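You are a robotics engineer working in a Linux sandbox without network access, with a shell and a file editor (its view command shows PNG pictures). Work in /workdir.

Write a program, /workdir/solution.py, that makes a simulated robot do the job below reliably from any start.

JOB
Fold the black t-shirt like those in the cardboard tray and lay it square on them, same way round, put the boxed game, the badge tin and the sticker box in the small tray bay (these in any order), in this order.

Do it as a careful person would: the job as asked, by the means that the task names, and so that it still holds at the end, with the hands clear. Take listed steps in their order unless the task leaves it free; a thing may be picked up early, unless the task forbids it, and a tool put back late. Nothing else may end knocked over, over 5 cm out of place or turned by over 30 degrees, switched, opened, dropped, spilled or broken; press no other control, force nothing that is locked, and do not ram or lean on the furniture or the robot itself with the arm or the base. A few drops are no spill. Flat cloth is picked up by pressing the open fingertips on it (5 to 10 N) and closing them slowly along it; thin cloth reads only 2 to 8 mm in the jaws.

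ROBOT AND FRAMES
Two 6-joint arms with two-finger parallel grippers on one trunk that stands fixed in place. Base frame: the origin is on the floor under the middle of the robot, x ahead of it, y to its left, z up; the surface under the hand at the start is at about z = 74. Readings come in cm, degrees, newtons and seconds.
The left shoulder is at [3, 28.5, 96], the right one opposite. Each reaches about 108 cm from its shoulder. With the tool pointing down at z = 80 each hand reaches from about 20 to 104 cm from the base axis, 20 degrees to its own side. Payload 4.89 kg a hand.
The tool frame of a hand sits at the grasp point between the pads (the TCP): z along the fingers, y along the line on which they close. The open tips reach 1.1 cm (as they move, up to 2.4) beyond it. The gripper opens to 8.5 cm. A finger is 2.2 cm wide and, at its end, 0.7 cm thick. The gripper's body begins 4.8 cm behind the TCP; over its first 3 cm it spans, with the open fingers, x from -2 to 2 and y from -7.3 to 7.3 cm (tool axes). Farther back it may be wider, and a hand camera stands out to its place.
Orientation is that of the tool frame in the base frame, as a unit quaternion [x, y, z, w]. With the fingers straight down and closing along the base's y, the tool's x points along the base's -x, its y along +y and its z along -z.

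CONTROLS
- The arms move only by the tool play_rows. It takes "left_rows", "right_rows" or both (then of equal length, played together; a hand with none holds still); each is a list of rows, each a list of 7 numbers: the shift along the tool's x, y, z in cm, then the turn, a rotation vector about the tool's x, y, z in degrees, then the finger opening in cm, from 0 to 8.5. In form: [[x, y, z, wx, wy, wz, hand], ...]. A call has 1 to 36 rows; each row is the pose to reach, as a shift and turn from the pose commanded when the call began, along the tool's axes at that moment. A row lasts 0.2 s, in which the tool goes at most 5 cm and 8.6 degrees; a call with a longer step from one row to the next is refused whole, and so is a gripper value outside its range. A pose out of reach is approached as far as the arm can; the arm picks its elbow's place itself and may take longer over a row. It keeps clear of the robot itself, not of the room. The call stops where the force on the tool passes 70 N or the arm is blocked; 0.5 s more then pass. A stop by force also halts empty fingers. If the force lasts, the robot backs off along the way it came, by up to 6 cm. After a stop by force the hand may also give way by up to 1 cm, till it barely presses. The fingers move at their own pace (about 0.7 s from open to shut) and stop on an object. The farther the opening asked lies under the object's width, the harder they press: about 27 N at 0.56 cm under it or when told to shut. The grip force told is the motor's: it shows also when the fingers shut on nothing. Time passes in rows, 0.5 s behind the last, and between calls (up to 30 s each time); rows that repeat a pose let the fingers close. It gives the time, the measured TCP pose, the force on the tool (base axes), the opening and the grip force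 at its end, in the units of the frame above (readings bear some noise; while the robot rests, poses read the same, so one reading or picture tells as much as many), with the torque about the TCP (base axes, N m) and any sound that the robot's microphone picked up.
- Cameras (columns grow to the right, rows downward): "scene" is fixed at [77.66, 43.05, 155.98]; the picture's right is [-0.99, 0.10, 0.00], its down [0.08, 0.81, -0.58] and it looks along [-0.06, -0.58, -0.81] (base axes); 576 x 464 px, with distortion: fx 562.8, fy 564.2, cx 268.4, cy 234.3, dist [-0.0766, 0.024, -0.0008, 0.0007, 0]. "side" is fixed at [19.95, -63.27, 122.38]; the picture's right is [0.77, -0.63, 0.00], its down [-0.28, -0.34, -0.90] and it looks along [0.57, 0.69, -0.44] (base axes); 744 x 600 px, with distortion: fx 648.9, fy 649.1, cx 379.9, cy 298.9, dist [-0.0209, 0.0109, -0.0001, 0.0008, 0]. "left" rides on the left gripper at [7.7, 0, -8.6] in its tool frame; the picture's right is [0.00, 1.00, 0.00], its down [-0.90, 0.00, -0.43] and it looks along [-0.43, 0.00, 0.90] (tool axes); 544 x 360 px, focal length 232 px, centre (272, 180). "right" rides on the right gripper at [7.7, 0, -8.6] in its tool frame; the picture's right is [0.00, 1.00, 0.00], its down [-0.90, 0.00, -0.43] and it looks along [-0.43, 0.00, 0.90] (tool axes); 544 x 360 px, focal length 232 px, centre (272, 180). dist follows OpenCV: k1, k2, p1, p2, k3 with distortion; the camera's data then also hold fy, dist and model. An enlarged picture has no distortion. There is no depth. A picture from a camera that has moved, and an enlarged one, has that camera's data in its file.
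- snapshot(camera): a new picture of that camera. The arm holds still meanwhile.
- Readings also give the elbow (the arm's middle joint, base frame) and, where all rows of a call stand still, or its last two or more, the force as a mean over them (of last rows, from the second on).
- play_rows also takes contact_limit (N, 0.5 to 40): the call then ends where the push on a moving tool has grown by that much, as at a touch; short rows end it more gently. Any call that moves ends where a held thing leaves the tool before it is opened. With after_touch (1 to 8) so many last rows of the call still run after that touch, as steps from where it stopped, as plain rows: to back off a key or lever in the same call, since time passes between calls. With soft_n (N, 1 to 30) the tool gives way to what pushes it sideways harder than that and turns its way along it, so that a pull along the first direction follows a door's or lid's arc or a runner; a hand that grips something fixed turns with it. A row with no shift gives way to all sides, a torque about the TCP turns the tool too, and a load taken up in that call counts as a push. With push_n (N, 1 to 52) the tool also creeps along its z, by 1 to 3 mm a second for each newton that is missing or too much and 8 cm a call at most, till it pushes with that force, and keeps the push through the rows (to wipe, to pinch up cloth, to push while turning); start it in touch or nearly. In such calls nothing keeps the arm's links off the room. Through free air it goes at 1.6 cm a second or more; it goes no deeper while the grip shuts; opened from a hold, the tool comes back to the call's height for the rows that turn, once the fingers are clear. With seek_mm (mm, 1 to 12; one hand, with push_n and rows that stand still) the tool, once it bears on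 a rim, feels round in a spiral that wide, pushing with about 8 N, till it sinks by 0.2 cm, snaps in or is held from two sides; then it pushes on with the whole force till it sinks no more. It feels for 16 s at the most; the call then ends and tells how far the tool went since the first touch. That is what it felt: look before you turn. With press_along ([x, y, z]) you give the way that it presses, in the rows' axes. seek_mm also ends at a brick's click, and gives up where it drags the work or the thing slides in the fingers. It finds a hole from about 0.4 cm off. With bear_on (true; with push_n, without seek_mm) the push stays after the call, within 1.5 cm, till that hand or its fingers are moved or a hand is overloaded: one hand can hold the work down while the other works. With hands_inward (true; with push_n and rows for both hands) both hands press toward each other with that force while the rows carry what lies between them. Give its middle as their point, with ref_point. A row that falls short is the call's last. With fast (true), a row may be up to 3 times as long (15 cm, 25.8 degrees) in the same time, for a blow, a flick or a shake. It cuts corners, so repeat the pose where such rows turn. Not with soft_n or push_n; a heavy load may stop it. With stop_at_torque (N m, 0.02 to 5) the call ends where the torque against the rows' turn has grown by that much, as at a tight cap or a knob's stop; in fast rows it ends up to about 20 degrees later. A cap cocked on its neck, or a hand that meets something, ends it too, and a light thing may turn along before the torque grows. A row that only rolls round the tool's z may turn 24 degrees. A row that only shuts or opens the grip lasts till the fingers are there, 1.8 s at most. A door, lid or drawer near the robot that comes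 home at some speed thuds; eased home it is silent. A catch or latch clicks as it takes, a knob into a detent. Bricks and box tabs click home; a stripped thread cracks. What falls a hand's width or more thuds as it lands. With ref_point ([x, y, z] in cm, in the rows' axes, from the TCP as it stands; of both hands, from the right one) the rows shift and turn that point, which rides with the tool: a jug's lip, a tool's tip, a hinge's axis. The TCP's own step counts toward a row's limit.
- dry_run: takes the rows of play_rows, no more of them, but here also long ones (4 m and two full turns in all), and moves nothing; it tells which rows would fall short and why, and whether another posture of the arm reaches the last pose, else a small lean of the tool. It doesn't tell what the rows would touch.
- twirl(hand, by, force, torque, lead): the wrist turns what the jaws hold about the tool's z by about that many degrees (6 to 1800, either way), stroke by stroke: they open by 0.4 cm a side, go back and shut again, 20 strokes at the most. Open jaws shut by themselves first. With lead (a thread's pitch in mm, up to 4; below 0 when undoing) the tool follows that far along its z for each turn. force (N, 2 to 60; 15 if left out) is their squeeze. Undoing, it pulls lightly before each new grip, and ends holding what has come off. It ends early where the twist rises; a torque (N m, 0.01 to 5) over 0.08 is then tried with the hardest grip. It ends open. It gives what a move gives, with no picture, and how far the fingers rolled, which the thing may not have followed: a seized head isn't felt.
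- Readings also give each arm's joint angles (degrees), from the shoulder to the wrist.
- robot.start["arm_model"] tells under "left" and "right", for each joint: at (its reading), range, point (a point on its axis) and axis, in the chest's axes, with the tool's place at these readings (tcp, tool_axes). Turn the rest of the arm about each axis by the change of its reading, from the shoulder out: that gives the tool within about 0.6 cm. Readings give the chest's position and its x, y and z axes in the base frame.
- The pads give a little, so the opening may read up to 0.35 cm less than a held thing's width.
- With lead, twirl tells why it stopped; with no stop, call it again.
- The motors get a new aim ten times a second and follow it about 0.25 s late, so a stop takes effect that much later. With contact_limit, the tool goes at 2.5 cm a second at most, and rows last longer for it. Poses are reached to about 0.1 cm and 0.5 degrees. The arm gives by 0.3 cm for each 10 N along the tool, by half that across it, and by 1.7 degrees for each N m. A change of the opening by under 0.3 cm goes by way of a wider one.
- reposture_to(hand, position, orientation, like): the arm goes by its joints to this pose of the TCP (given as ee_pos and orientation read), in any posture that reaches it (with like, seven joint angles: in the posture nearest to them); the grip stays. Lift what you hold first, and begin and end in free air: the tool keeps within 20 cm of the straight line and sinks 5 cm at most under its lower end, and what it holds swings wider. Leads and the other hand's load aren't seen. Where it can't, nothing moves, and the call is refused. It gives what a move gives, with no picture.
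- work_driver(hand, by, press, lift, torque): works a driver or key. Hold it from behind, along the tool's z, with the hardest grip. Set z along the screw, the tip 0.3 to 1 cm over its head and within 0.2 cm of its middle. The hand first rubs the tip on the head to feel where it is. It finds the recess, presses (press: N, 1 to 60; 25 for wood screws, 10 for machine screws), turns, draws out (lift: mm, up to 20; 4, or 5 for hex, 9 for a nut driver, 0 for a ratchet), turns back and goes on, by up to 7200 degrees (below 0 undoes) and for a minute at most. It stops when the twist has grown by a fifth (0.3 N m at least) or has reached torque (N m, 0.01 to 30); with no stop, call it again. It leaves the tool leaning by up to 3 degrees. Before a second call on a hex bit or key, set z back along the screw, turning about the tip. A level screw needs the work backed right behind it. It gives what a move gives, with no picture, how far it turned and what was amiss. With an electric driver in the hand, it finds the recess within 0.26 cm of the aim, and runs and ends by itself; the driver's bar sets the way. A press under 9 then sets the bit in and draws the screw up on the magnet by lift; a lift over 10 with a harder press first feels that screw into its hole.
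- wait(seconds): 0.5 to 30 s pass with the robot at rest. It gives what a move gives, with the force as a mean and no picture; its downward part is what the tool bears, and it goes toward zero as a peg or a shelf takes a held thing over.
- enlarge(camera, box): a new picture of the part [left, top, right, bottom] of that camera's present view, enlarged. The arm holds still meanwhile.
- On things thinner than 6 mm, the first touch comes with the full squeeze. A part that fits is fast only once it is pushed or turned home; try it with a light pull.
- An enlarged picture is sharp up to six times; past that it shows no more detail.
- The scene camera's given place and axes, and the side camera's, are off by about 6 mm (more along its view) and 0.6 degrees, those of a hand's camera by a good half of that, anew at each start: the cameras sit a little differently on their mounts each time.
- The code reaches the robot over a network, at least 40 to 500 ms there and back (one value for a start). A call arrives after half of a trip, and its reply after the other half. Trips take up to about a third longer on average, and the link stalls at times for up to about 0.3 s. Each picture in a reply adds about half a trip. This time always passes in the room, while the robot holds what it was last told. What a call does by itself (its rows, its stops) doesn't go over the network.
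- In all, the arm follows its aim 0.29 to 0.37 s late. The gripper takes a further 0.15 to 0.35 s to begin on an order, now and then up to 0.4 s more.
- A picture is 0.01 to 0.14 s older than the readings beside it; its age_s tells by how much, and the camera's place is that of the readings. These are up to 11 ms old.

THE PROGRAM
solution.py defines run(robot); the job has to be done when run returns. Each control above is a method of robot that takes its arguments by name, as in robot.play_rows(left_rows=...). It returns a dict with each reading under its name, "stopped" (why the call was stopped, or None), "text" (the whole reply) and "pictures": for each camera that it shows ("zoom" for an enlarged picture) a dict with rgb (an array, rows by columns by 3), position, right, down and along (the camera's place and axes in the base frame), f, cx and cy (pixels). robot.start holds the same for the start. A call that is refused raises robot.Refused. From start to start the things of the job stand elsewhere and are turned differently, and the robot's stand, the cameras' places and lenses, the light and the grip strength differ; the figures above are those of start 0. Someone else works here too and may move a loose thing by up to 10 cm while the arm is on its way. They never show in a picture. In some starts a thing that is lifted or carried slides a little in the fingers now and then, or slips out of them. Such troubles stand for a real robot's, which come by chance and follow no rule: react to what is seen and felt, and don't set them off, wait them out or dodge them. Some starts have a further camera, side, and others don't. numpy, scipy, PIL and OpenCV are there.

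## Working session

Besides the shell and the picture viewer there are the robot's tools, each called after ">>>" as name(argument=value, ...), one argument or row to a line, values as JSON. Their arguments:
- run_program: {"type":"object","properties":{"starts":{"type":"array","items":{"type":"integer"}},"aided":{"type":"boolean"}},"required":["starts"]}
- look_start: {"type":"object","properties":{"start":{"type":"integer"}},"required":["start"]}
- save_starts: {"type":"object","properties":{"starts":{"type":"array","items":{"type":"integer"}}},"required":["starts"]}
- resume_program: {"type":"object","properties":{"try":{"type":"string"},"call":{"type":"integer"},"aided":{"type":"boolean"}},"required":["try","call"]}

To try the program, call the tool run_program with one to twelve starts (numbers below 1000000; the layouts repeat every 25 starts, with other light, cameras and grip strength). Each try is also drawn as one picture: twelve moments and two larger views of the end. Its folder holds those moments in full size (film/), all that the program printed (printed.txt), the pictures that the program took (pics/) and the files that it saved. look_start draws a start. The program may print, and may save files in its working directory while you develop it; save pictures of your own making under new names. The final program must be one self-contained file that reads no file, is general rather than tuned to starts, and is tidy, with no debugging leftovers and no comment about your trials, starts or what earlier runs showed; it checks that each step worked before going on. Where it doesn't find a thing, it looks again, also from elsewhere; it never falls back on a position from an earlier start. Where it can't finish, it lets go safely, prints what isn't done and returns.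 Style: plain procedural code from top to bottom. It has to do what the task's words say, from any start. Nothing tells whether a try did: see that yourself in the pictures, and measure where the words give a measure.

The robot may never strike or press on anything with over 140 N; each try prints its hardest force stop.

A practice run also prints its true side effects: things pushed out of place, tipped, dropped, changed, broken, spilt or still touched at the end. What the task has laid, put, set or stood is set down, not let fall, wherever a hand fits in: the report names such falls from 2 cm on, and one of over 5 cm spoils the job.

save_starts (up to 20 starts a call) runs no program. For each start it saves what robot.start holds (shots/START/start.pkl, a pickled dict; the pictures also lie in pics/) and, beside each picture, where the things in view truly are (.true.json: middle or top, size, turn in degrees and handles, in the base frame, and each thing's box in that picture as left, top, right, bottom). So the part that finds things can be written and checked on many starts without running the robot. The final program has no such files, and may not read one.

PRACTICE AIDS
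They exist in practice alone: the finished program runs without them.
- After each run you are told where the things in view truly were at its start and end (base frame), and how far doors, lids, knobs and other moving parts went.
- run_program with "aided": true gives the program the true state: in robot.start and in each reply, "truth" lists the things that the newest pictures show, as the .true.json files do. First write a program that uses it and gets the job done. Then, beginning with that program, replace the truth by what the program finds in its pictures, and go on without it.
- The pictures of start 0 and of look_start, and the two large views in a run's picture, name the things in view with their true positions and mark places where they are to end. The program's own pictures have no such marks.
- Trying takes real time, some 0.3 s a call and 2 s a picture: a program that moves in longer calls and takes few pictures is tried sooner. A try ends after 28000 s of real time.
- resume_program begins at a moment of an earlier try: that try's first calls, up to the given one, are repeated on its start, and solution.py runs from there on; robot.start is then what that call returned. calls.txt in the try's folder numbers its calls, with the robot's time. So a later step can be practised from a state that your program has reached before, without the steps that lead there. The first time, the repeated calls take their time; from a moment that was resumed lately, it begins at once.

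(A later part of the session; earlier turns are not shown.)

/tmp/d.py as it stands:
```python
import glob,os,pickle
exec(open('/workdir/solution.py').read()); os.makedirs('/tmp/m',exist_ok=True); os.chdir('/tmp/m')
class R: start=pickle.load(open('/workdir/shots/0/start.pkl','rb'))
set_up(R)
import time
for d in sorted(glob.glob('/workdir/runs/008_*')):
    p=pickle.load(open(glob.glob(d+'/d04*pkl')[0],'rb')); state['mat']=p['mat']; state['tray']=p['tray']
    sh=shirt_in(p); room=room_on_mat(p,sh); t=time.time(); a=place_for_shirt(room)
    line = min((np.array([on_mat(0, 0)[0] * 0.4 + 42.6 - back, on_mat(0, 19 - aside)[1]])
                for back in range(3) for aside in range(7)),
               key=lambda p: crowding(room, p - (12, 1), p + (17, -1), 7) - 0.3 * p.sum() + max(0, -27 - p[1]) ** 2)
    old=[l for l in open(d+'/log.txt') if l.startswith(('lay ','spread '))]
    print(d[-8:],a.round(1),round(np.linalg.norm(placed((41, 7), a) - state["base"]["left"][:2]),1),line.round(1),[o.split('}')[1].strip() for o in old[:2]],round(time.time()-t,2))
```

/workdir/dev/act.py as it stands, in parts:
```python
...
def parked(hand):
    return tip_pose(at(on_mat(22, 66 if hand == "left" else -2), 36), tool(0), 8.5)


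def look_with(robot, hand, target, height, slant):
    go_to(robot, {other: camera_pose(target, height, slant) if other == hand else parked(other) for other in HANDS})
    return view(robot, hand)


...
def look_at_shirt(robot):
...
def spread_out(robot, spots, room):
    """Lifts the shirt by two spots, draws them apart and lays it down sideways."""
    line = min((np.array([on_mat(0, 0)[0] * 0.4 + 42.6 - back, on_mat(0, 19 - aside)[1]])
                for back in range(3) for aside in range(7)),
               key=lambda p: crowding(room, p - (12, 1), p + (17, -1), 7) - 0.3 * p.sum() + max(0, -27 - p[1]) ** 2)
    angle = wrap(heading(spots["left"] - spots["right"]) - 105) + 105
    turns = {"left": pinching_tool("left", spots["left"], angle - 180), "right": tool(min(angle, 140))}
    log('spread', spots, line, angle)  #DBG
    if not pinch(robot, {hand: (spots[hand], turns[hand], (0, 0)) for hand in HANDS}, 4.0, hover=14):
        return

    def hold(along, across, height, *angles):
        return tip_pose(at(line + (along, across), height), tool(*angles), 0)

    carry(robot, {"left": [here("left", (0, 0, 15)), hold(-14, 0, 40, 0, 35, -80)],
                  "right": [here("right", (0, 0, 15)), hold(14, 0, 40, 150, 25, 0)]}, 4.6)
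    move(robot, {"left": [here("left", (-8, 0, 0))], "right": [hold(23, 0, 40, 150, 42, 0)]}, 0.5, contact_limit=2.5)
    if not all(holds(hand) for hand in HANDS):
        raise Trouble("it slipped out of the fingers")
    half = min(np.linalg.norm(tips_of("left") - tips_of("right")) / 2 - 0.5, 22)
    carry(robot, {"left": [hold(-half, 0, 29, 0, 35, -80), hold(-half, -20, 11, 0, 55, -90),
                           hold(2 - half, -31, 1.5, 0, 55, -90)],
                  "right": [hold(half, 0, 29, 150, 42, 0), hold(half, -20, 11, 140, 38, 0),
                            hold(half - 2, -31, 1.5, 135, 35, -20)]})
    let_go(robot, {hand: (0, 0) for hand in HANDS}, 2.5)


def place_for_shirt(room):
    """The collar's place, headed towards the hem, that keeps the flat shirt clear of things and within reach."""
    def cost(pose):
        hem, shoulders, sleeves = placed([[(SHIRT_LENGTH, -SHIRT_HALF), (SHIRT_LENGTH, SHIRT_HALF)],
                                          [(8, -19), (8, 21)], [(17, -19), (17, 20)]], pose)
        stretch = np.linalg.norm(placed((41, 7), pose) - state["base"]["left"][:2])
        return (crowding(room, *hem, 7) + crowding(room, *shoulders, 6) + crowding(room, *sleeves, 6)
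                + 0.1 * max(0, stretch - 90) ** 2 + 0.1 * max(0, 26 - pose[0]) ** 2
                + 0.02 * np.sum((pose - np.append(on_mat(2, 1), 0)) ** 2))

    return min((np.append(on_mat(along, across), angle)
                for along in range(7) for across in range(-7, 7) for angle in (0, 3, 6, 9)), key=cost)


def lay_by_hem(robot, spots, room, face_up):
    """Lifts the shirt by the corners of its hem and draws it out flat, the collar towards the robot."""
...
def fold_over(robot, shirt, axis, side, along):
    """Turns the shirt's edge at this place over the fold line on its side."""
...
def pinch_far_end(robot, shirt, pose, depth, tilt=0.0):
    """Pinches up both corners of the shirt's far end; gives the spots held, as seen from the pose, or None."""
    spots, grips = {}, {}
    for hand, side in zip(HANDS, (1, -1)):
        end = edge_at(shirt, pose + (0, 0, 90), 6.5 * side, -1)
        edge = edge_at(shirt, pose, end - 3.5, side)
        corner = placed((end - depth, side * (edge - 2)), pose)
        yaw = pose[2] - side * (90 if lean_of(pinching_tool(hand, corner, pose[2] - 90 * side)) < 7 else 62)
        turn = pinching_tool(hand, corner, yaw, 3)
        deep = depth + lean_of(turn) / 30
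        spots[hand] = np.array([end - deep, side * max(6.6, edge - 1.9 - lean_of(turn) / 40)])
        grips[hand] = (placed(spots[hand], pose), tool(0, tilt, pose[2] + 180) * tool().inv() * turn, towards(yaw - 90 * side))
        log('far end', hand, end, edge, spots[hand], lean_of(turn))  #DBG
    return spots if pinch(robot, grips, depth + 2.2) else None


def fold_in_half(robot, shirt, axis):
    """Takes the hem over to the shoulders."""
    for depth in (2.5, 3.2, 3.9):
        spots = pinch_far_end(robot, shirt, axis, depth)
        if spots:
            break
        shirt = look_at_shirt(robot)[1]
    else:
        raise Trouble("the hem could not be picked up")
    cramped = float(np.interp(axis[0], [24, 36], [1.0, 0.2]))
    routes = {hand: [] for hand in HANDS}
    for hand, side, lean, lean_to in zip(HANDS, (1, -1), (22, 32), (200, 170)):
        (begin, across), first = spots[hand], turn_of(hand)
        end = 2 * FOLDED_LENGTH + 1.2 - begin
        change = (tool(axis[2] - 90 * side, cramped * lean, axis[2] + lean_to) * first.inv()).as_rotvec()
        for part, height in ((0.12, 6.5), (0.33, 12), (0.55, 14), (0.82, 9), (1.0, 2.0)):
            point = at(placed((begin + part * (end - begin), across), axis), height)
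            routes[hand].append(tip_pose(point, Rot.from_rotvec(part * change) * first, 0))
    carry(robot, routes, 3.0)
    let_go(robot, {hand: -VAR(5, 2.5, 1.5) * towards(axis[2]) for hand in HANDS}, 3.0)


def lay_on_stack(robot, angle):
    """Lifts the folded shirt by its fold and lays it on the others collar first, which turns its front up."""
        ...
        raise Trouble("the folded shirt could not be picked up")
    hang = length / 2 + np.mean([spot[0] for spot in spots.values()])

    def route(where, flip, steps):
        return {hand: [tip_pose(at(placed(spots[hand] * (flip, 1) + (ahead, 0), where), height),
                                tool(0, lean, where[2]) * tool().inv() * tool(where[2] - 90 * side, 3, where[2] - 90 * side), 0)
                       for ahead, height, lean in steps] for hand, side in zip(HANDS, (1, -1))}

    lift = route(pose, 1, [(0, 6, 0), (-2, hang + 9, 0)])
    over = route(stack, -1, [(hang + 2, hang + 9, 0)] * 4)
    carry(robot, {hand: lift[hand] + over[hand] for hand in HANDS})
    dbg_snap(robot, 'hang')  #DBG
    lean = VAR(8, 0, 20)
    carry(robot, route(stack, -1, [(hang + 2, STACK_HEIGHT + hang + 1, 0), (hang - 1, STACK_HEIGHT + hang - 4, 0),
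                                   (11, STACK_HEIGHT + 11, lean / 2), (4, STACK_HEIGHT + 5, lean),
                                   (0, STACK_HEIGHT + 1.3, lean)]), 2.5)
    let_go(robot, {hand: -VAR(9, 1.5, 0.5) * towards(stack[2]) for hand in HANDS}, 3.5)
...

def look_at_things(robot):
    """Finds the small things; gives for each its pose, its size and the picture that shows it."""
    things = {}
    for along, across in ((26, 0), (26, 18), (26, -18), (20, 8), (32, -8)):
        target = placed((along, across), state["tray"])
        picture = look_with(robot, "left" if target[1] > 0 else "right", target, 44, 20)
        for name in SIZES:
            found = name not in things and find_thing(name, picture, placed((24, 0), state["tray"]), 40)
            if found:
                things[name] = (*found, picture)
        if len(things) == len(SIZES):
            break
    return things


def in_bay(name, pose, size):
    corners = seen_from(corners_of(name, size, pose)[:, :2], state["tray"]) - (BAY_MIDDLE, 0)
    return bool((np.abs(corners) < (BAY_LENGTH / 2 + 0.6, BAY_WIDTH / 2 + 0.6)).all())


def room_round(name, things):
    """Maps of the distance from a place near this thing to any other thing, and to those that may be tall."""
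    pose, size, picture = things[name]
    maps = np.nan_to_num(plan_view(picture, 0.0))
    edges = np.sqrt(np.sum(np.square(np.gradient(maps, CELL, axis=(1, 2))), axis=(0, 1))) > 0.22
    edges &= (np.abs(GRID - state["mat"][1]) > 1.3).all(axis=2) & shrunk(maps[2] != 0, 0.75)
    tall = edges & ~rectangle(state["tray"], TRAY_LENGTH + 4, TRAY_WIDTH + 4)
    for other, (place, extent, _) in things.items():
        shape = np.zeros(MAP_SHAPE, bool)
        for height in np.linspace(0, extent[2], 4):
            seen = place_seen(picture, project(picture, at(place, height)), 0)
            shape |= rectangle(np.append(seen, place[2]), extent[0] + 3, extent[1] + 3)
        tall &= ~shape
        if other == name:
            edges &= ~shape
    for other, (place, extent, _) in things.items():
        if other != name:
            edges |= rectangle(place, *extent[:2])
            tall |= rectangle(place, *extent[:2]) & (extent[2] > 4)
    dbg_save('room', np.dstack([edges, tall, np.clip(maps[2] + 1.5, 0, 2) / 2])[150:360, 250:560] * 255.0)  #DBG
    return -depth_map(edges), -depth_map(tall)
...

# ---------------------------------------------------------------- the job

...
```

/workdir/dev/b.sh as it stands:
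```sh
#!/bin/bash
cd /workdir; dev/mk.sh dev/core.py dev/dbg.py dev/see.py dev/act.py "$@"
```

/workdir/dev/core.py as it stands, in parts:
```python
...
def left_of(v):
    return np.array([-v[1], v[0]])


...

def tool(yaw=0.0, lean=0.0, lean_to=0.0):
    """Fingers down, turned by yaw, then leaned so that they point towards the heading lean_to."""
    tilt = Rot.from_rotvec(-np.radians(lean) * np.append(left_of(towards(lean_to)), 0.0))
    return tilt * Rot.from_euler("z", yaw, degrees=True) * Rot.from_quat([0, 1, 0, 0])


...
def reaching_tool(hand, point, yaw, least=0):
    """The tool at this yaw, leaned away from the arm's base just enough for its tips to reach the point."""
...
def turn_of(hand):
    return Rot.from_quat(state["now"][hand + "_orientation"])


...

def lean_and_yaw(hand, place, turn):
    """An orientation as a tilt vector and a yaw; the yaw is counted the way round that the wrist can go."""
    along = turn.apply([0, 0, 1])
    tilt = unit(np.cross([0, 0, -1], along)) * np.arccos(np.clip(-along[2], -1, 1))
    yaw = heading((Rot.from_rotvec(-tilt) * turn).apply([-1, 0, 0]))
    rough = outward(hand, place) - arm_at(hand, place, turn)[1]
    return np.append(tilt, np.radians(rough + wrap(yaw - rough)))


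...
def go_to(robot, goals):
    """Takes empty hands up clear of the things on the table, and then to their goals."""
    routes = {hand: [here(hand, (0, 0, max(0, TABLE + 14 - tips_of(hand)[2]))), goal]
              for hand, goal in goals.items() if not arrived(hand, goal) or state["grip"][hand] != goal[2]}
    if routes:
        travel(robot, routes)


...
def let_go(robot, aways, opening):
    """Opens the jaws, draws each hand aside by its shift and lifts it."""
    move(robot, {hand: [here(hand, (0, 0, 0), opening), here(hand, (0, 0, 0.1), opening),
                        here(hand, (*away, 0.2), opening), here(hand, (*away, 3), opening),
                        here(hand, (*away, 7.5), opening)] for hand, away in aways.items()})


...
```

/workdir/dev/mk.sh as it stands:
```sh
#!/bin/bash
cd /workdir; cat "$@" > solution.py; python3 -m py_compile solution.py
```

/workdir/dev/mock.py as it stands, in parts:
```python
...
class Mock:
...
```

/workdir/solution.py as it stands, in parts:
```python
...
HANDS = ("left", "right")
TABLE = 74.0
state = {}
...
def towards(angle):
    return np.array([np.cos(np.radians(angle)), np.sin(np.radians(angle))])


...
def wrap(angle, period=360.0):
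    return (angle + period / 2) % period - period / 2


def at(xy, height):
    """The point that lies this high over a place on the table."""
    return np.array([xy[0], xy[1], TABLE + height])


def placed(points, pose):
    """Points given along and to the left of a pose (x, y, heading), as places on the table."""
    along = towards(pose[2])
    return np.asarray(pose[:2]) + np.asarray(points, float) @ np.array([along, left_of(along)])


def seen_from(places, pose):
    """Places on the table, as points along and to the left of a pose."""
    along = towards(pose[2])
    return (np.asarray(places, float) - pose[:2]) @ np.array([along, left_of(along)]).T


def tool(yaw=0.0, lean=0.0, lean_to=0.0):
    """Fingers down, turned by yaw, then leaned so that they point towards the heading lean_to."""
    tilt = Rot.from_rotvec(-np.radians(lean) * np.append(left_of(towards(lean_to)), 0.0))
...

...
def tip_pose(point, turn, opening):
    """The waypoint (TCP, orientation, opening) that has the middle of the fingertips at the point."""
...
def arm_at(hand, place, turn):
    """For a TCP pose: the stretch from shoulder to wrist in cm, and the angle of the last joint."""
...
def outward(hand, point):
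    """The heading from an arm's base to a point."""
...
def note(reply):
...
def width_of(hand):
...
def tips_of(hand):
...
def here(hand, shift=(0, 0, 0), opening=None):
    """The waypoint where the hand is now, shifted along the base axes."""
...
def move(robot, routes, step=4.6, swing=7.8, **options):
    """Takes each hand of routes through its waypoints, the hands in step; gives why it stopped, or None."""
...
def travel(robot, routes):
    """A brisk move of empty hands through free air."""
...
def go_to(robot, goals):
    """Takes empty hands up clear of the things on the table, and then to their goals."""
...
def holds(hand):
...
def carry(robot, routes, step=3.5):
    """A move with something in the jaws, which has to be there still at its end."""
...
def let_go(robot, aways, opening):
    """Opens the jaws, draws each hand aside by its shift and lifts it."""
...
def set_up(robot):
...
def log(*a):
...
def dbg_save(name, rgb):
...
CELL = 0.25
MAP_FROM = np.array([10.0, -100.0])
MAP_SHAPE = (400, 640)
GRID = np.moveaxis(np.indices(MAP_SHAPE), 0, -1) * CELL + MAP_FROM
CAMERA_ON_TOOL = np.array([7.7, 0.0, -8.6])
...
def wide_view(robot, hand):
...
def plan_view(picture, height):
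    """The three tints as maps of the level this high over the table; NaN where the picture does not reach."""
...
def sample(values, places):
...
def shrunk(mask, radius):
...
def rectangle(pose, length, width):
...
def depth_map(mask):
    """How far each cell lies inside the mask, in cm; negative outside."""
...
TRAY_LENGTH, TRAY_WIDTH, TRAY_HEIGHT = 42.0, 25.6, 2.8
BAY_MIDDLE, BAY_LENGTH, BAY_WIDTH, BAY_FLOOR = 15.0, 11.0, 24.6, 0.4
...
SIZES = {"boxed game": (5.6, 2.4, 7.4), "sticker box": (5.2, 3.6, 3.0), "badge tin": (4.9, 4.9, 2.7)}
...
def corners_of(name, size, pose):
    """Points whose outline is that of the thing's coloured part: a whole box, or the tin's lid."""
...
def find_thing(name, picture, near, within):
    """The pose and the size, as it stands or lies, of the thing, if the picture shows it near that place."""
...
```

```bash
cd /workdir && python3 - <<'E'
s=open('dev/act.py').read()
s=s.replace('for along in range(7) for across in range(-7, 7)','for along in range(-2, 7) for across in range(-7, 7)')
a=s.index('def look_at_things('); b=s.index('# ---------------------------------------------------------------- the job')
s=s[:a]+'''def look_at_things(robot):
    """Finds the small things; gives for each its pose and its size as it stands or lies."""
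    things = {}
    for along, across in ((26, 0), (26, 18), (26, -18), (20, 8), (32, -8)):
        target = placed((along, across), state["tray"])
        picture = look_with(robot, "left" if target[1] > 0 else "right", target, 44, 20)
        for name in SIZES:
            found = name not in things and find_thing(name, picture, placed((24, 0), state["tray"]), 40)
            if found:
                things[name] = found
        if len(things) == len(SIZES):
            break
    return things


def look_down_on(robot, target):
    """A picture from straight above the target, in which nothing near it is hidden."""
    hand = "left" if target[1] > 0 else "right"
    yaw = outward(hand, target) + (-125 if hand == "left" else 125)
    turn = tool(yaw, -10.6, yaw)
    goal = (at(target, 35) - turn.apply(CAMERA_ON_TOOL), turn, 8.5)
    go_to(robot, {other: goal if other == hand else parked(other) for other in HANDS})
    return view(robot, hand)


def in_bay(name, pose, size):
    corners = seen_from(corners_of(name, size, pose)[:, :2], state["tray"]) - (BAY_MIDDLE, 0)
    return bool((np.abs(corners) < (BAY_LENGTH / 2 + 0.6, BAY_WIDTH / 2 + 0.6)).all())


def room_round(name, things, picture):
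    """Maps of the distance from a place near this thing to any other thing, and to those that may be tall."""
    maps = np.nan_to_num(plan_view(picture, 2.5))
    eye, height = picture["position"][:2], picture["position"][2] - TABLE

    def at_level(mask, level):
        return sample(mask.astype(np.float32), eye + (GRID - eye) * (height - level) / (height - 2.5)) > 0.5

    edges = np.sqrt(np.sum(np.square(np.gradient(maps, CELL, axis=(1, 2))), axis=(0, 1))) > 0.22
    edges &= shrunk(maps[2] != 0, 0.75) & at_level((np.abs(GRID - state["mat"][1]) > 1.3).all(axis=2), 0)
    for place, extent in things.values():
        for level in np.linspace(0, extent[2], 4):
            edges &= ~at_level(rectangle(place, extent[0] + 1.6, extent[1] + 1.6), level)
    tall = edges & ~rectangle(state["tray"], TRAY_LENGTH + 4, TRAY_WIDTH + 4)
    tall = sample(tall.astype(np.float32), eye + (GRID - eye) * (height - 2.5) / (height - 8)) > 0.5
    for other, (place, extent) in things.items():
        if other != name:
            edges |= rectangle(place, *extent[:2])
            tall |= rectangle(place, *extent[:2]) & (extent[2] > 4)
    i, j = ((eye - MAP_FROM) / CELL).astype(int)  #DBG
    dbg_save('room', np.dstack([edges, tall, np.clip(maps[2] + 1.5, 0, 2) / 2])[i - 60:i + 60, j - 60:j + 60] * 255.0)  #DBG
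    return -depth_map(edges), -depth_map(tall)


def gripping_tool(yaw, lean):
    return tool(yaw, lean, yaw)


def strain(hand, waypoint):
    """A cost that rises steeply as a waypoint nears the ends of the arm's reach and of its wrist's travel."""
    stretch, roll = arm_at(hand, *waypoint[:2])
    return 3 * max(0, stretch - 79) ** 2 + 0.005 * abs(roll) + max(0, abs(roll) - 155) ** 2


def plan_transfer(name, things, rooms, failed):
    """The best way to take a thing to a free part of the bay: (hand, yaw, lean, width, slot, yaw there)."""
    pose, size = things[name]
    taken = [thing[0][:2] for other, thing in things.items() if other != name and in_bay(other, *thing)]
    slots = placed([(BAY_MIDDLE, across) for across in (7.5, -7.5, 0)[:3 if taken else 2]], state["tray"])
    if name == "badge tin":
        ways = [(yaw, size[0]) for yaw in range(0, 360, 20)]
    else:
        ways = [(pose[2] + 90 * k, size[1 - k % 2]) for k in range(4) if size[1 - k % 2] < 6]
    plans = []
    for hand, (yaw, width), lean in itertools.product(HANDS, ways, (0, 10, -10, 20, -20, -32)):
        grip = np.append(pose[:2], yaw)
        fingers = placed([(x, y * (width / 2 + 1.7)) for x in (-1, 1) for y in (-1, 1)], grip)
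        body = placed([(x, y) for x in (-1.5, 1.5) for y in (-7, -4.5, 4.5, 7)] + [(-9, -2), (-9, 2)], grip)
        cost = np.sum(np.maximum(0, 1.5 - sample(rooms[0], fingers)) ** 2) * (size[2] < 6) \\
            + np.sum(np.maximum(0, 2.0 - sample(rooms[1], fingers)) ** 2) \\
            + np.sum(np.maximum(0, 2.5 - sample(rooms[1], body)) ** 2) * (0.5 if size[2] < 6 else 0.0) \\
            + 0.1 * abs(lean) + 0.5 * width + 6 * sum(abs(wrap(yaw - bad, 180)) < 30 for bad in failed) \\
            + strain(hand, tip_pose(at(pose, size[2] + 5), gripping_tool(yaw, lean), width))
        for slot, there in itertools.product(slots, state["tray"][2] + np.array([90, -90])):
            blocked = sum(50 * max(0, 6.3 - np.linalg.norm(slot - place))
                          + 3 * (np.linalg.norm(slot - 7.7 * towards(there) - place) < 5) for place in taken)
            plans.append((cost + blocked + 0.02 * np.linalg.norm(slot - pose[:2])
                          + strain(hand, tip_pose(at(slot, 12), gripping_tool(there, lean), width)),
                          (hand, yaw, lean, width, slot, there)))
    log('plan', name, min(plans, key=lambda plan: plan[0])[0], *min(plans, key=lambda plan: plan[0])[1])  #DBG
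    return min(plans, key=lambda plan: plan[0])[1]


def load_on(robot, hand):
    return -note(robot.wait(seconds=1.0))[hand + "_ft_force"][2]


def lower(robot, hand):
    """Lowers what the hand holds till it stands; gives the height of the fingertips."""
    move(robot, {hand: [here(hand, (0, 0, min(0, TABLE + 0.6 - tips_of(hand)[2])))]}, 0.3, contact_limit=2.5)
    return tips_of(hand)[2] - TABLE


def release(robot, hand):
    let_go(robot, {hand: (0, 0)}, min(8.5, width_of(hand) + 1.8))


def pick_up(robot, name, pose, size, hand, yaw, lean, width):
    """Grips a thing and raises it a little; tells whether the hand holds it, and it alone."""
    hover = tip_pose(at(pose, max(10, size[2] + 4)), gripping_tool(yaw, lean), 8.5)
    go_to(robot, {other: hover if other == hand else parked(other) for other in HANDS})
    found = find_thing(name, wide_view(robot, hand), pose[:2], 14)
    if not found or np.linalg.norm(found[0][:2] - pose[:2]) > 2.0:
        return False
    spot, height, opening = found[0][:2], max(1.0, size[2] - 2.8), min(8.5, width + 2.2)
    turn = gripping_tool(yaw + wrap(found[0][2] - pose[2], 180) * (name != "badge tin"), lean)
    move(robot, {hand: [tip_pose(at(spot, height) - turn.apply([0, 0, 9.5 - height]), turn, opening)] * 2}, 3.0)
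    if not move(robot, {hand: [(*tip_pose(at(spot, height), turn, width)[:2], opening)]}, 0.5, contact_limit=4):
        empty = load_on(robot, hand)
        move(robot, {hand: [here(hand, opening=width + 0.6), here(hand, opening=0), here(hand, opening=0)]})
        if abs(width_of(hand) - width) < 0.7:
            move(robot, {hand: [here(hand, (0, 0, 1.5))]}, 1.0)
            load = load_on(robot, hand) - empty
            log('load', name, load, empty)  #DBG
            if load < 2.0 and holds(hand):
                return True
            lower(robot, hand)
    let_go(robot, {hand: (0, 0)}, opening)
    return False


def put_in_bay(robot, name, things, failed):
    """One go at taking a thing to the bay; it gives up early if the thing is not where it was seen."""
    picture = look_down_on(robot, things[name][0][:2])
    found = find_thing(name, picture, things[name][0][:2], 4)
    if not found:
        return
    pose, size = things[name] = found
    rooms = room_round(name, things, picture)
    hand, yaw, lean, width, slot, there = plan_transfer(name, things, rooms, failed)
    failed.append(yaw)
    if not pick_up(robot, name, pose, size, hand, yaw, lean, width):
        return
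    height = tips_of(hand)[2] - TABLE
    clearance = sample(rooms[1], np.linspace(pose[:2], slot, 30))
    lift = 3.0 if clearance.min() > min(6.5, clearance[0] - 0.3, clearance[-1] - 0.3) else 8.3
    raised = here(hand, (0, 0, lift))
    over, near = ((*tip_pose(at(slot, height + up), gripping_tool(there, lean), width)[:2], 0) for up in (lift, 2.5))
    try:
        carry(robot, {hand: [raised, raised, over, over, near]}, 2.5)
        if lower(robot, hand) > size[2] + BAY_FLOOR:
            carry(robot, {hand: [over, raised]}, 2.5)
            lower(robot, hand)
    except Trouble:
        if holds(hand):
            lower(robot, hand)
    release(robot, hand)


def fill_bay(robot):
    """Puts the small things in the bay one by one; gives the names of those that are not there in the end."""
    tried = {name: [] for name in SIZES}
    goes = {name: 0 for name in SIZES}
    while True:
        things = look_at_things(robot)
        missing = [name for name in SIZES if name not in things or not in_bay(name, *things[name])]
        waiting = [name for name in missing if name in things and goes[name] < 6]
        if not waiting:
            return missing
        name = min(waiting, key=lambda name: goes[name] // 2)
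        goes[name] += 1
        put_in_bay(robot, name, things, tried[name])


'''+s[b:]
open('dev/act.py','w').write(s)
E
dev/b.sh; cat > dev/t2.py <<'E'
# kinematic dry run of the cloth steps with synthetic masks
import sys,os,pickle; sys.path.insert(0,'/workdir/dev'); os.chdir('/workdir')
from mock import Mock
exec(open('/workdir/solution.py').read())
os.makedirs('/tmp/m',exist_ok=True); os.chdir('/tmp/m'); open('log.txt','w')
dbg_snap=lambda *a,**k:None; stack_in=lambda *a:rectangle(stack,23,19)
for off,col,st in [((-5,5),(20,-34,0),(37,6,0)),((-5,5),(20.5,-41,9),(38,9,0)),((-5,-5),(23,-44,6),(38,-6,0)),((0,-5),(27,-49,3),(44,-2,-10)),((5,15),(33,-25,0),(53,20,4)),((0,10),(27,-29,3),(45,6,12))]:
  for up in (0,1):
    r=Mock(0); r.verbose=False; set_up(r); off=np.array(off); state['mat']=np.array([off+(26,-68),off+(82,-11.4)]); stack=np.array(st,float); state['tray']=stack+(6,0,0)
    view=lambda *a:None; find_stack=lambda *a:stack; place_for_shirt=lambda room:np.array(col,float); room=np.full(MAP_SHAPE,20.)
    axis=np.array(col,float); P=lambda a:np.append(placed((a,0),axis),axis[2]); strip=rectangle(P(22),43,18); shirt_in=lambda *a:rectangle(P(11.5),22,19)
    look_at_shirt(r); spread_out(r,{'left':off+(43,-22.),'right':off+(54,-41.)},room); look_at_shirt(r)
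    c=[off*(0.4,1)+(34,-25.),off*(0.4,1)+(62.4,-23.)] if not up else [off*(0.4,1)+(66,-21.),off*(0.4,1)+(37.6,-22.)]
    lay_by_hem(r,dict(zip(HANDS,c)),room,up); look_at_shirt(r)
    if not up:
        flat=rectangle(P(22),43,40)
        for sd in (1,-1): fold_over(r,flat,axis,sd,11.5); look_at_shirt(r)
        fold_in_half(r,strip,axis); lay_on_stack(r,axis[2])
    print(off,col,up,r.r['t'])
    for nm,w,d in r.hist:
        if w[0]<4 or any(v[0]<17.5 or v[1]>80 or v[2]>168 for v in d.values()): print('   ',nm,w,{h[0]:np.round(v).astype(int).tolist() for h,v in d.items()})
E
python3 dev/t2.py; grep "far end" /tmp/m/log.txt | grep left
```

```text
[-5  5] (20, -34, 0) 0 112.2
    let_go<fold_in_half (3.0, 'kn', 'sh', 4) {'l': [60, 62, 36], 'r': [22, 26, 114]}
    travel<go_to (2.7, 'kn', 'sh', 0) {'l': [46, 63, 35], 'r': [29, 60, 114]}
[-5  5] (20, -34, 0) 1 46.8
[-5  5] (20.5, -41, 9) 0 113.0
    carry<lay_by_hem (2.9, 'kn', 'up', 2) {'l': [59, 72, 42], 'r': [43, 52, 62]}
    let_go<fold_in_half (0.7, 'kn', 'sh', 4) {'l': [64, 65, 23], 'r': [24, 27, 127]}
    travel<go_to (0.4, 'kn', 'sh', 0) {'l': [46, 66, 22], 'r': [30, 63, 127]}
    carry<lay_on_stack (7.6, 'w3', 'w3', 0) {'l': [16, 50, 77], 'r': [33, 59, 59]}
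    let_go<lay_on_stack (7.6, 'w3', 'w3', 0) {'l': [16, 20, 61], 'r': [33, 35, 38]}
[-5  5] (20.5, -41, 9) 1 47.0
    carry<lay_by_hem (2.9, 'kn', 'up', 2) {'l': [59, 72, 164], 'r': [43, 52, 125]}
[-5 -5] (23, -44, 6) 0 111.8
    carry<spread_out (2.0, 'cam', 'up', 7) {'l': [52, 75, 73], 'r': [41, 52, 160]}
    carry<lay_by_hem (3.8, 'kn', 'up', 2) {'l': [64, 78, 44], 'r': [45, 53, 61]}
    travel<go_to (14.3, 'w3', 'cam', 0) {'l': [50, 80, 44], 'r': [54, 70, 61]}
    let_go<fold_in_half (3.8, 'kn', 'sh', 4) {'l': [69, 70, 27], 'r': [27, 30, 128]}
    travel<go_to (3.6, 'kn', 'sh', 0) {'l': [50, 71, 26], 'r': [32, 54, 128]}
[-5 -5] (23, -44, 6) 1 46.8
    carry<spread_out (2.0, 'cam', 'up', 7) {'l': [52, 75, 73], 'r': [41, 52, 160]}
    carry<lay_by_hem (3.8, 'kn', 'up', 2) {'l': [64, 78, 159], 'r': [45, 53, 125]}
    travel<go_to (14.2, 'cam', 'w3', 0) {'l': [50, 81, 136], 'r': [55, 70, 119]}
[ 0 -5] (27, -49, 3) 0 112.8
    carry<spread_out (3.6, 'cam', 'up', 7) {'l': [53, 75, 72], 'r': [43, 53, 159]}
    travel<go_to (5.0, 'w3', 'w2', 8) {'l': [53, 82, 35], 'r': [39, 72, 122]}
    pinch<pinch_far_end (5.0, 'w3', 'w2', 0) {'l': [81, 82, 35], 'r': [37, 39, 122]}
    pinch<pinch_far_end (4.8, 'w3', 'w2', 8) {'l': [80, 81, 35], 'r': [35, 37, 124]}
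    carry<lay_on_stack (4.7, 'w2', 'w1', 7) {'l': [63, 86, 76], 'r': [34, 56, 132]}
[ 0 -5] (27, -49, 3) 1 46.6
    carry<spread_out (3.6, 'cam', 'up', 7) {'l': [53, 75, 72], 'r': [43, 53, 159]}
    travel<go_to (12.4, 'cam', 'w3', 6) {'l': [53, 80, 43], 'r': [27, 72, 23]}
[ 5 15] (33, -25, 0) 0 112.6
    travel<go_to (6.3, 'w3', 'w3', 8) {'l': [53, 81, 58], 'r': [60, 76, 94]}
    pinch<pinch_far_end (6.3, 'w3', 'w3', 0) {'l': [80, 81, 58], 'r': [59, 60, 94]}
    pinch<pinch_far_end (6.3, 'w3', 'w3', 0) {'l': [79, 80, 58], 'r': [57, 59, 94]}
[ 5 15] (33, -25, 0) 1 46.6
    travel<go_to (14.2, 'cam', 'w3', 0) {'l': [53, 80, 118], 'r': [62, 76, 99]}
[ 0 10] (27, -29, 3) 0 112.2
[ 0 10] (27, -29, 3) 1 46.6
far end left 43.3 8.8 [40.7, 6.83] 3.0
far end left 10.8 9.3 [8.7, 7.33] 3.0
far end left 43.4 8.9 [40.8, 6.92] 3.0
far end left 10.9 9.5 [8.8, 7.53] 3.0
far end left 43.5 8.9 [40.6, 6.7] 12.0
far end left 10.9 9.4 [8.8, 7.43] 3.0
far end left 43.5 9.0 [39.9, 6.6] 33.0
far end left 10.9 9.4 [8.7, 7.35] 6.0
far end left 43.3 8.8 [40.7, 6.83] 3.0
far end left 10.8 9.3 [8.7, 7.33] 3.0
far end left 43.5 9.0 [40.9, 7.03] 3.0
far end left 10.9 9.4 [8.8, 7.42] 3.0
```

```bash
cd /workdir && python3 - <<'E'
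s=open('dev/core.py').read()
s=s.replace('''def lean_and_yaw(''','''def drawn_back(hand, height):
    """The shift that raises a hand by so much; a leaning one also goes back along its lean."""
    return height * np.append(-turn_of(hand).apply([0, 0, 1])[:2], 1)


def lean_and_yaw(''')
s=s.replace("here(hand, (0, 0, max(0, TABLE + 14 - tips_of(hand)[2])))","here(hand, drawn_back(hand, max(0, TABLE + 14 - tips_of(hand)[2])))")
s=s.replace('''                        here(hand, (*away, 0.2), opening), here(hand, (*away, 3), opening),
                        here(hand, (*away, 7.5), opening)] for hand, away in aways.items()})''','''                        here(hand, (*away, 0.2), opening), here(hand, (*away, 3), opening),
                        here(hand, drawn_back(hand, 4.5) + (*away, 3), opening)] for hand, away in aways.items()})''')
s=s.replace('''def tool(yaw=0.0, lean=0.0, lean_to=0.0):
    """Fingers down, turned by yaw, then leaned so that they point towards the heading lean_to."""
    tilt = Rot.from_rotvec(-np.radians(lean) * np.append(left_of(towards(lean_to)), 0.0))
    return tilt * Rot''','''def tilted(lean, lean_to):
    """The turn that makes fingers which point down lean towards the heading lean_to."""
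    return Rot.from_rotvec(-np.radians(lean) * np.append(left_of(towards(lean_to)), 0.0))


def tool(yaw=0.0, lean=0.0, lean_to=0.0):
    """Fingers down, turned by yaw and then leaned."""
    return tilted(lean, lean_to) * Rot''')
open('dev/core.py','w').write(s)
s=open('dev/act.py').read()
s=s.replace("tool(0, tilt, pose[2] + 180) * tool().inv() * turn","tilted(tilt, pose[2] + 180) * turn")
a=s.index('    def route(where, flip'); b=s.index('    lift = route(pose')
s=s[:a]+'''    def route(where, flip, steps):
        routes = {hand: [] for hand in HANDS}
        for (hand, side), (ahead, height, lean) in itertools.product(zip(HANDS, (1, -1)), steps):
            point = at(placed(spots[hand] * (flip, 1) + (ahead, 0), where), height)
            turn = tilted(lean, where[2]) * reaching_tool(hand, point, where[2] - 90 * side, 3)
            routes[hand].append(tip_pose(point, turn, 0))
        return routes

'''+s[b:]
s=s.replace("(1, -1), (22, 32), (200, 170))","(1, -1), (30, 32), (200, 170))")
s=s.replace("0.1 * max(0, 26 - pose[0]) ** 2","0.02 * max(0, 26 - pose[0]) ** 3")
s=s.replace("hold(-14, 0, 40, 0, 35, -80)","hold(-14, 0, 40, -35, 35, -80)").replace("hold(-half, 0, 29, 0, 35, -80), hold(-half, -20, 11, 0, 55, -90)","hold(-half, 0, 29, -35, 35, -80), hold(-half, -20, 11, -35, 55, -90)").replace("hold(2 - half, -31, 1.5, 0, 55, -90)","hold(2 - half, -31, 1.5, -10, 55, -90)")
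open('dev/act.py','w').write(s)
E
dev/b.sh; sed -i 's/(20.5,-41,9)/(21.5,-41,9)/; s/(20,-34,0)/(21,-34,0)/' dev/t2.py; python3 dev/t2.py | grep -v pinch; python3 /tmp/d.py | cut -c1-60
```

```text
[-5  5] (21, -34, 0) 0 112.6
[-5  5] (21, -34, 0) 1 46.6
[-5  5] (21.5, -41, 9) 0 113.2
    carry<lay_by_hem (3.5, 'kn', 'up', 2) {'l': [60, 72, 42], 'r': [44, 53, 62]}
    carry<lay_on_stack (7.2, 'w3', 'w3', 0) {'l': [16, 50, 76], 'r': [33, 59, 59]}
    let_go<lay_on_stack (7.4, 'w3', 'w3', 0) {'l': [16, 19, 59], 'r': [33, 35, 38]}
[-5  5] (21.5, -41, 9) 1 46.8
    carry<lay_by_hem (3.5, 'kn', 'up', 2) {'l': [60, 72, 163], 'r': [44, 53, 123]}
[-5 -5] (23, -44, 6) 0 112.2
    travel<go_to (3.5, 'cam', 'sh', 1) {'l': [47, 66, 61], 'r': [37, 70, 160]}
    carry<lay_by_hem (3.8, 'kn', 'up', 2) {'l': [64, 78, 44], 'r': [45, 53, 61]}
    travel<go_to (14.3, 'w3', 'cam', 0) {'l': [50, 80, 44], 'r': [54, 70, 61]}
[-5 -5] (23, -44, 6) 1 46.6
    travel<go_to (3.5, 'cam', 'sh', 1) {'l': [47, 66, 61], 'r': [37, 70, 160]}
    carry<lay_by_hem (3.8, 'kn', 'up', 2) {'l': [64, 78, 159], 'r': [45, 53, 125]}
    travel<go_to (14.2, 'cam', 'w3', 0) {'l': [50, 81, 136], 'r': [55, 70, 119]}
[ 0 -5] (27, -49, 3) 0 113.0
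    travel<go_to (5.0, 'w3', 'w2', 8) {'l': [53, 82, 35], 'r': [39, 72, 122]}
[ 0 -5] (27, -49, 3) 1 46.6
    travel<go_to (12.4, 'cam', 'w3', 6) {'l': [53, 80, 43], 'r': [27, 72, 23]}
[ 5 15] (33, -25, 0) 0 112.6
    travel<go_to (6.3, 'w3', 'w3', 8) {'l': [53, 81, 58], 'r': [60, 76, 94]}
[ 5 15] (33, -25, 0) 1 46.2
    travel<go_to (14.2, 'cam', 'w3', 0) {'l': [53, 80, 118], 'r': [62, 76, 99]}
[ 0 10] (27, -29, 3) 0 112.2
[ 0 10] (27, -29, 3) 1 46.4
8_start0 [ 28.5 -38.5   6. ] 93.3 [ 53.2 -20.5] ['[53.2, -20
_start12 [ 34.  -22.9   0. ] 90.1 [55.4 -4.9] ['[55.4, -4.88
_start14 [ 22.2 -37.9   0. ] 92.7 [ 49.5 -20.9] ['[51.5, -19
_start15 [ 23.2 -43.6   6. ] 93.9 [ 51.5 -25.6] ['[51.5, -25
_start16 [ 27.5 -33.5   3. ] 90.9 [ 53.6 -14.5] ['[53.6, -14
_start18 [ 25. -32.   0.] 89.9 [ 51.4 -15. ] ['[51.4, -15.01
_start23 [ 25.5 -44.6   9. ] 94.0 [ 51.6 -28.6] ['[51.6, -27
8_start4 [ 31.2 -25.1   0. ] 89.5 [55.5 -8.1] ['[55.5, -5.12
8_start7 [ 25.  -47.2   9. ] 95.8 [ 53.4 -26.2] ['[53.4, -25
8_start8 [ 20.5 -34.9   3. ] 87.3 [ 51.6 -14.9] ['[51.6, -14
```

```bash
cd /workdir && sed -i 's/pinch(robot, grips, depth + 2.2)/pinch(robot, grips, depth + 2.2, hover=7)/' dev/act.py && dev/b.sh
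```

```text
(no output)
```

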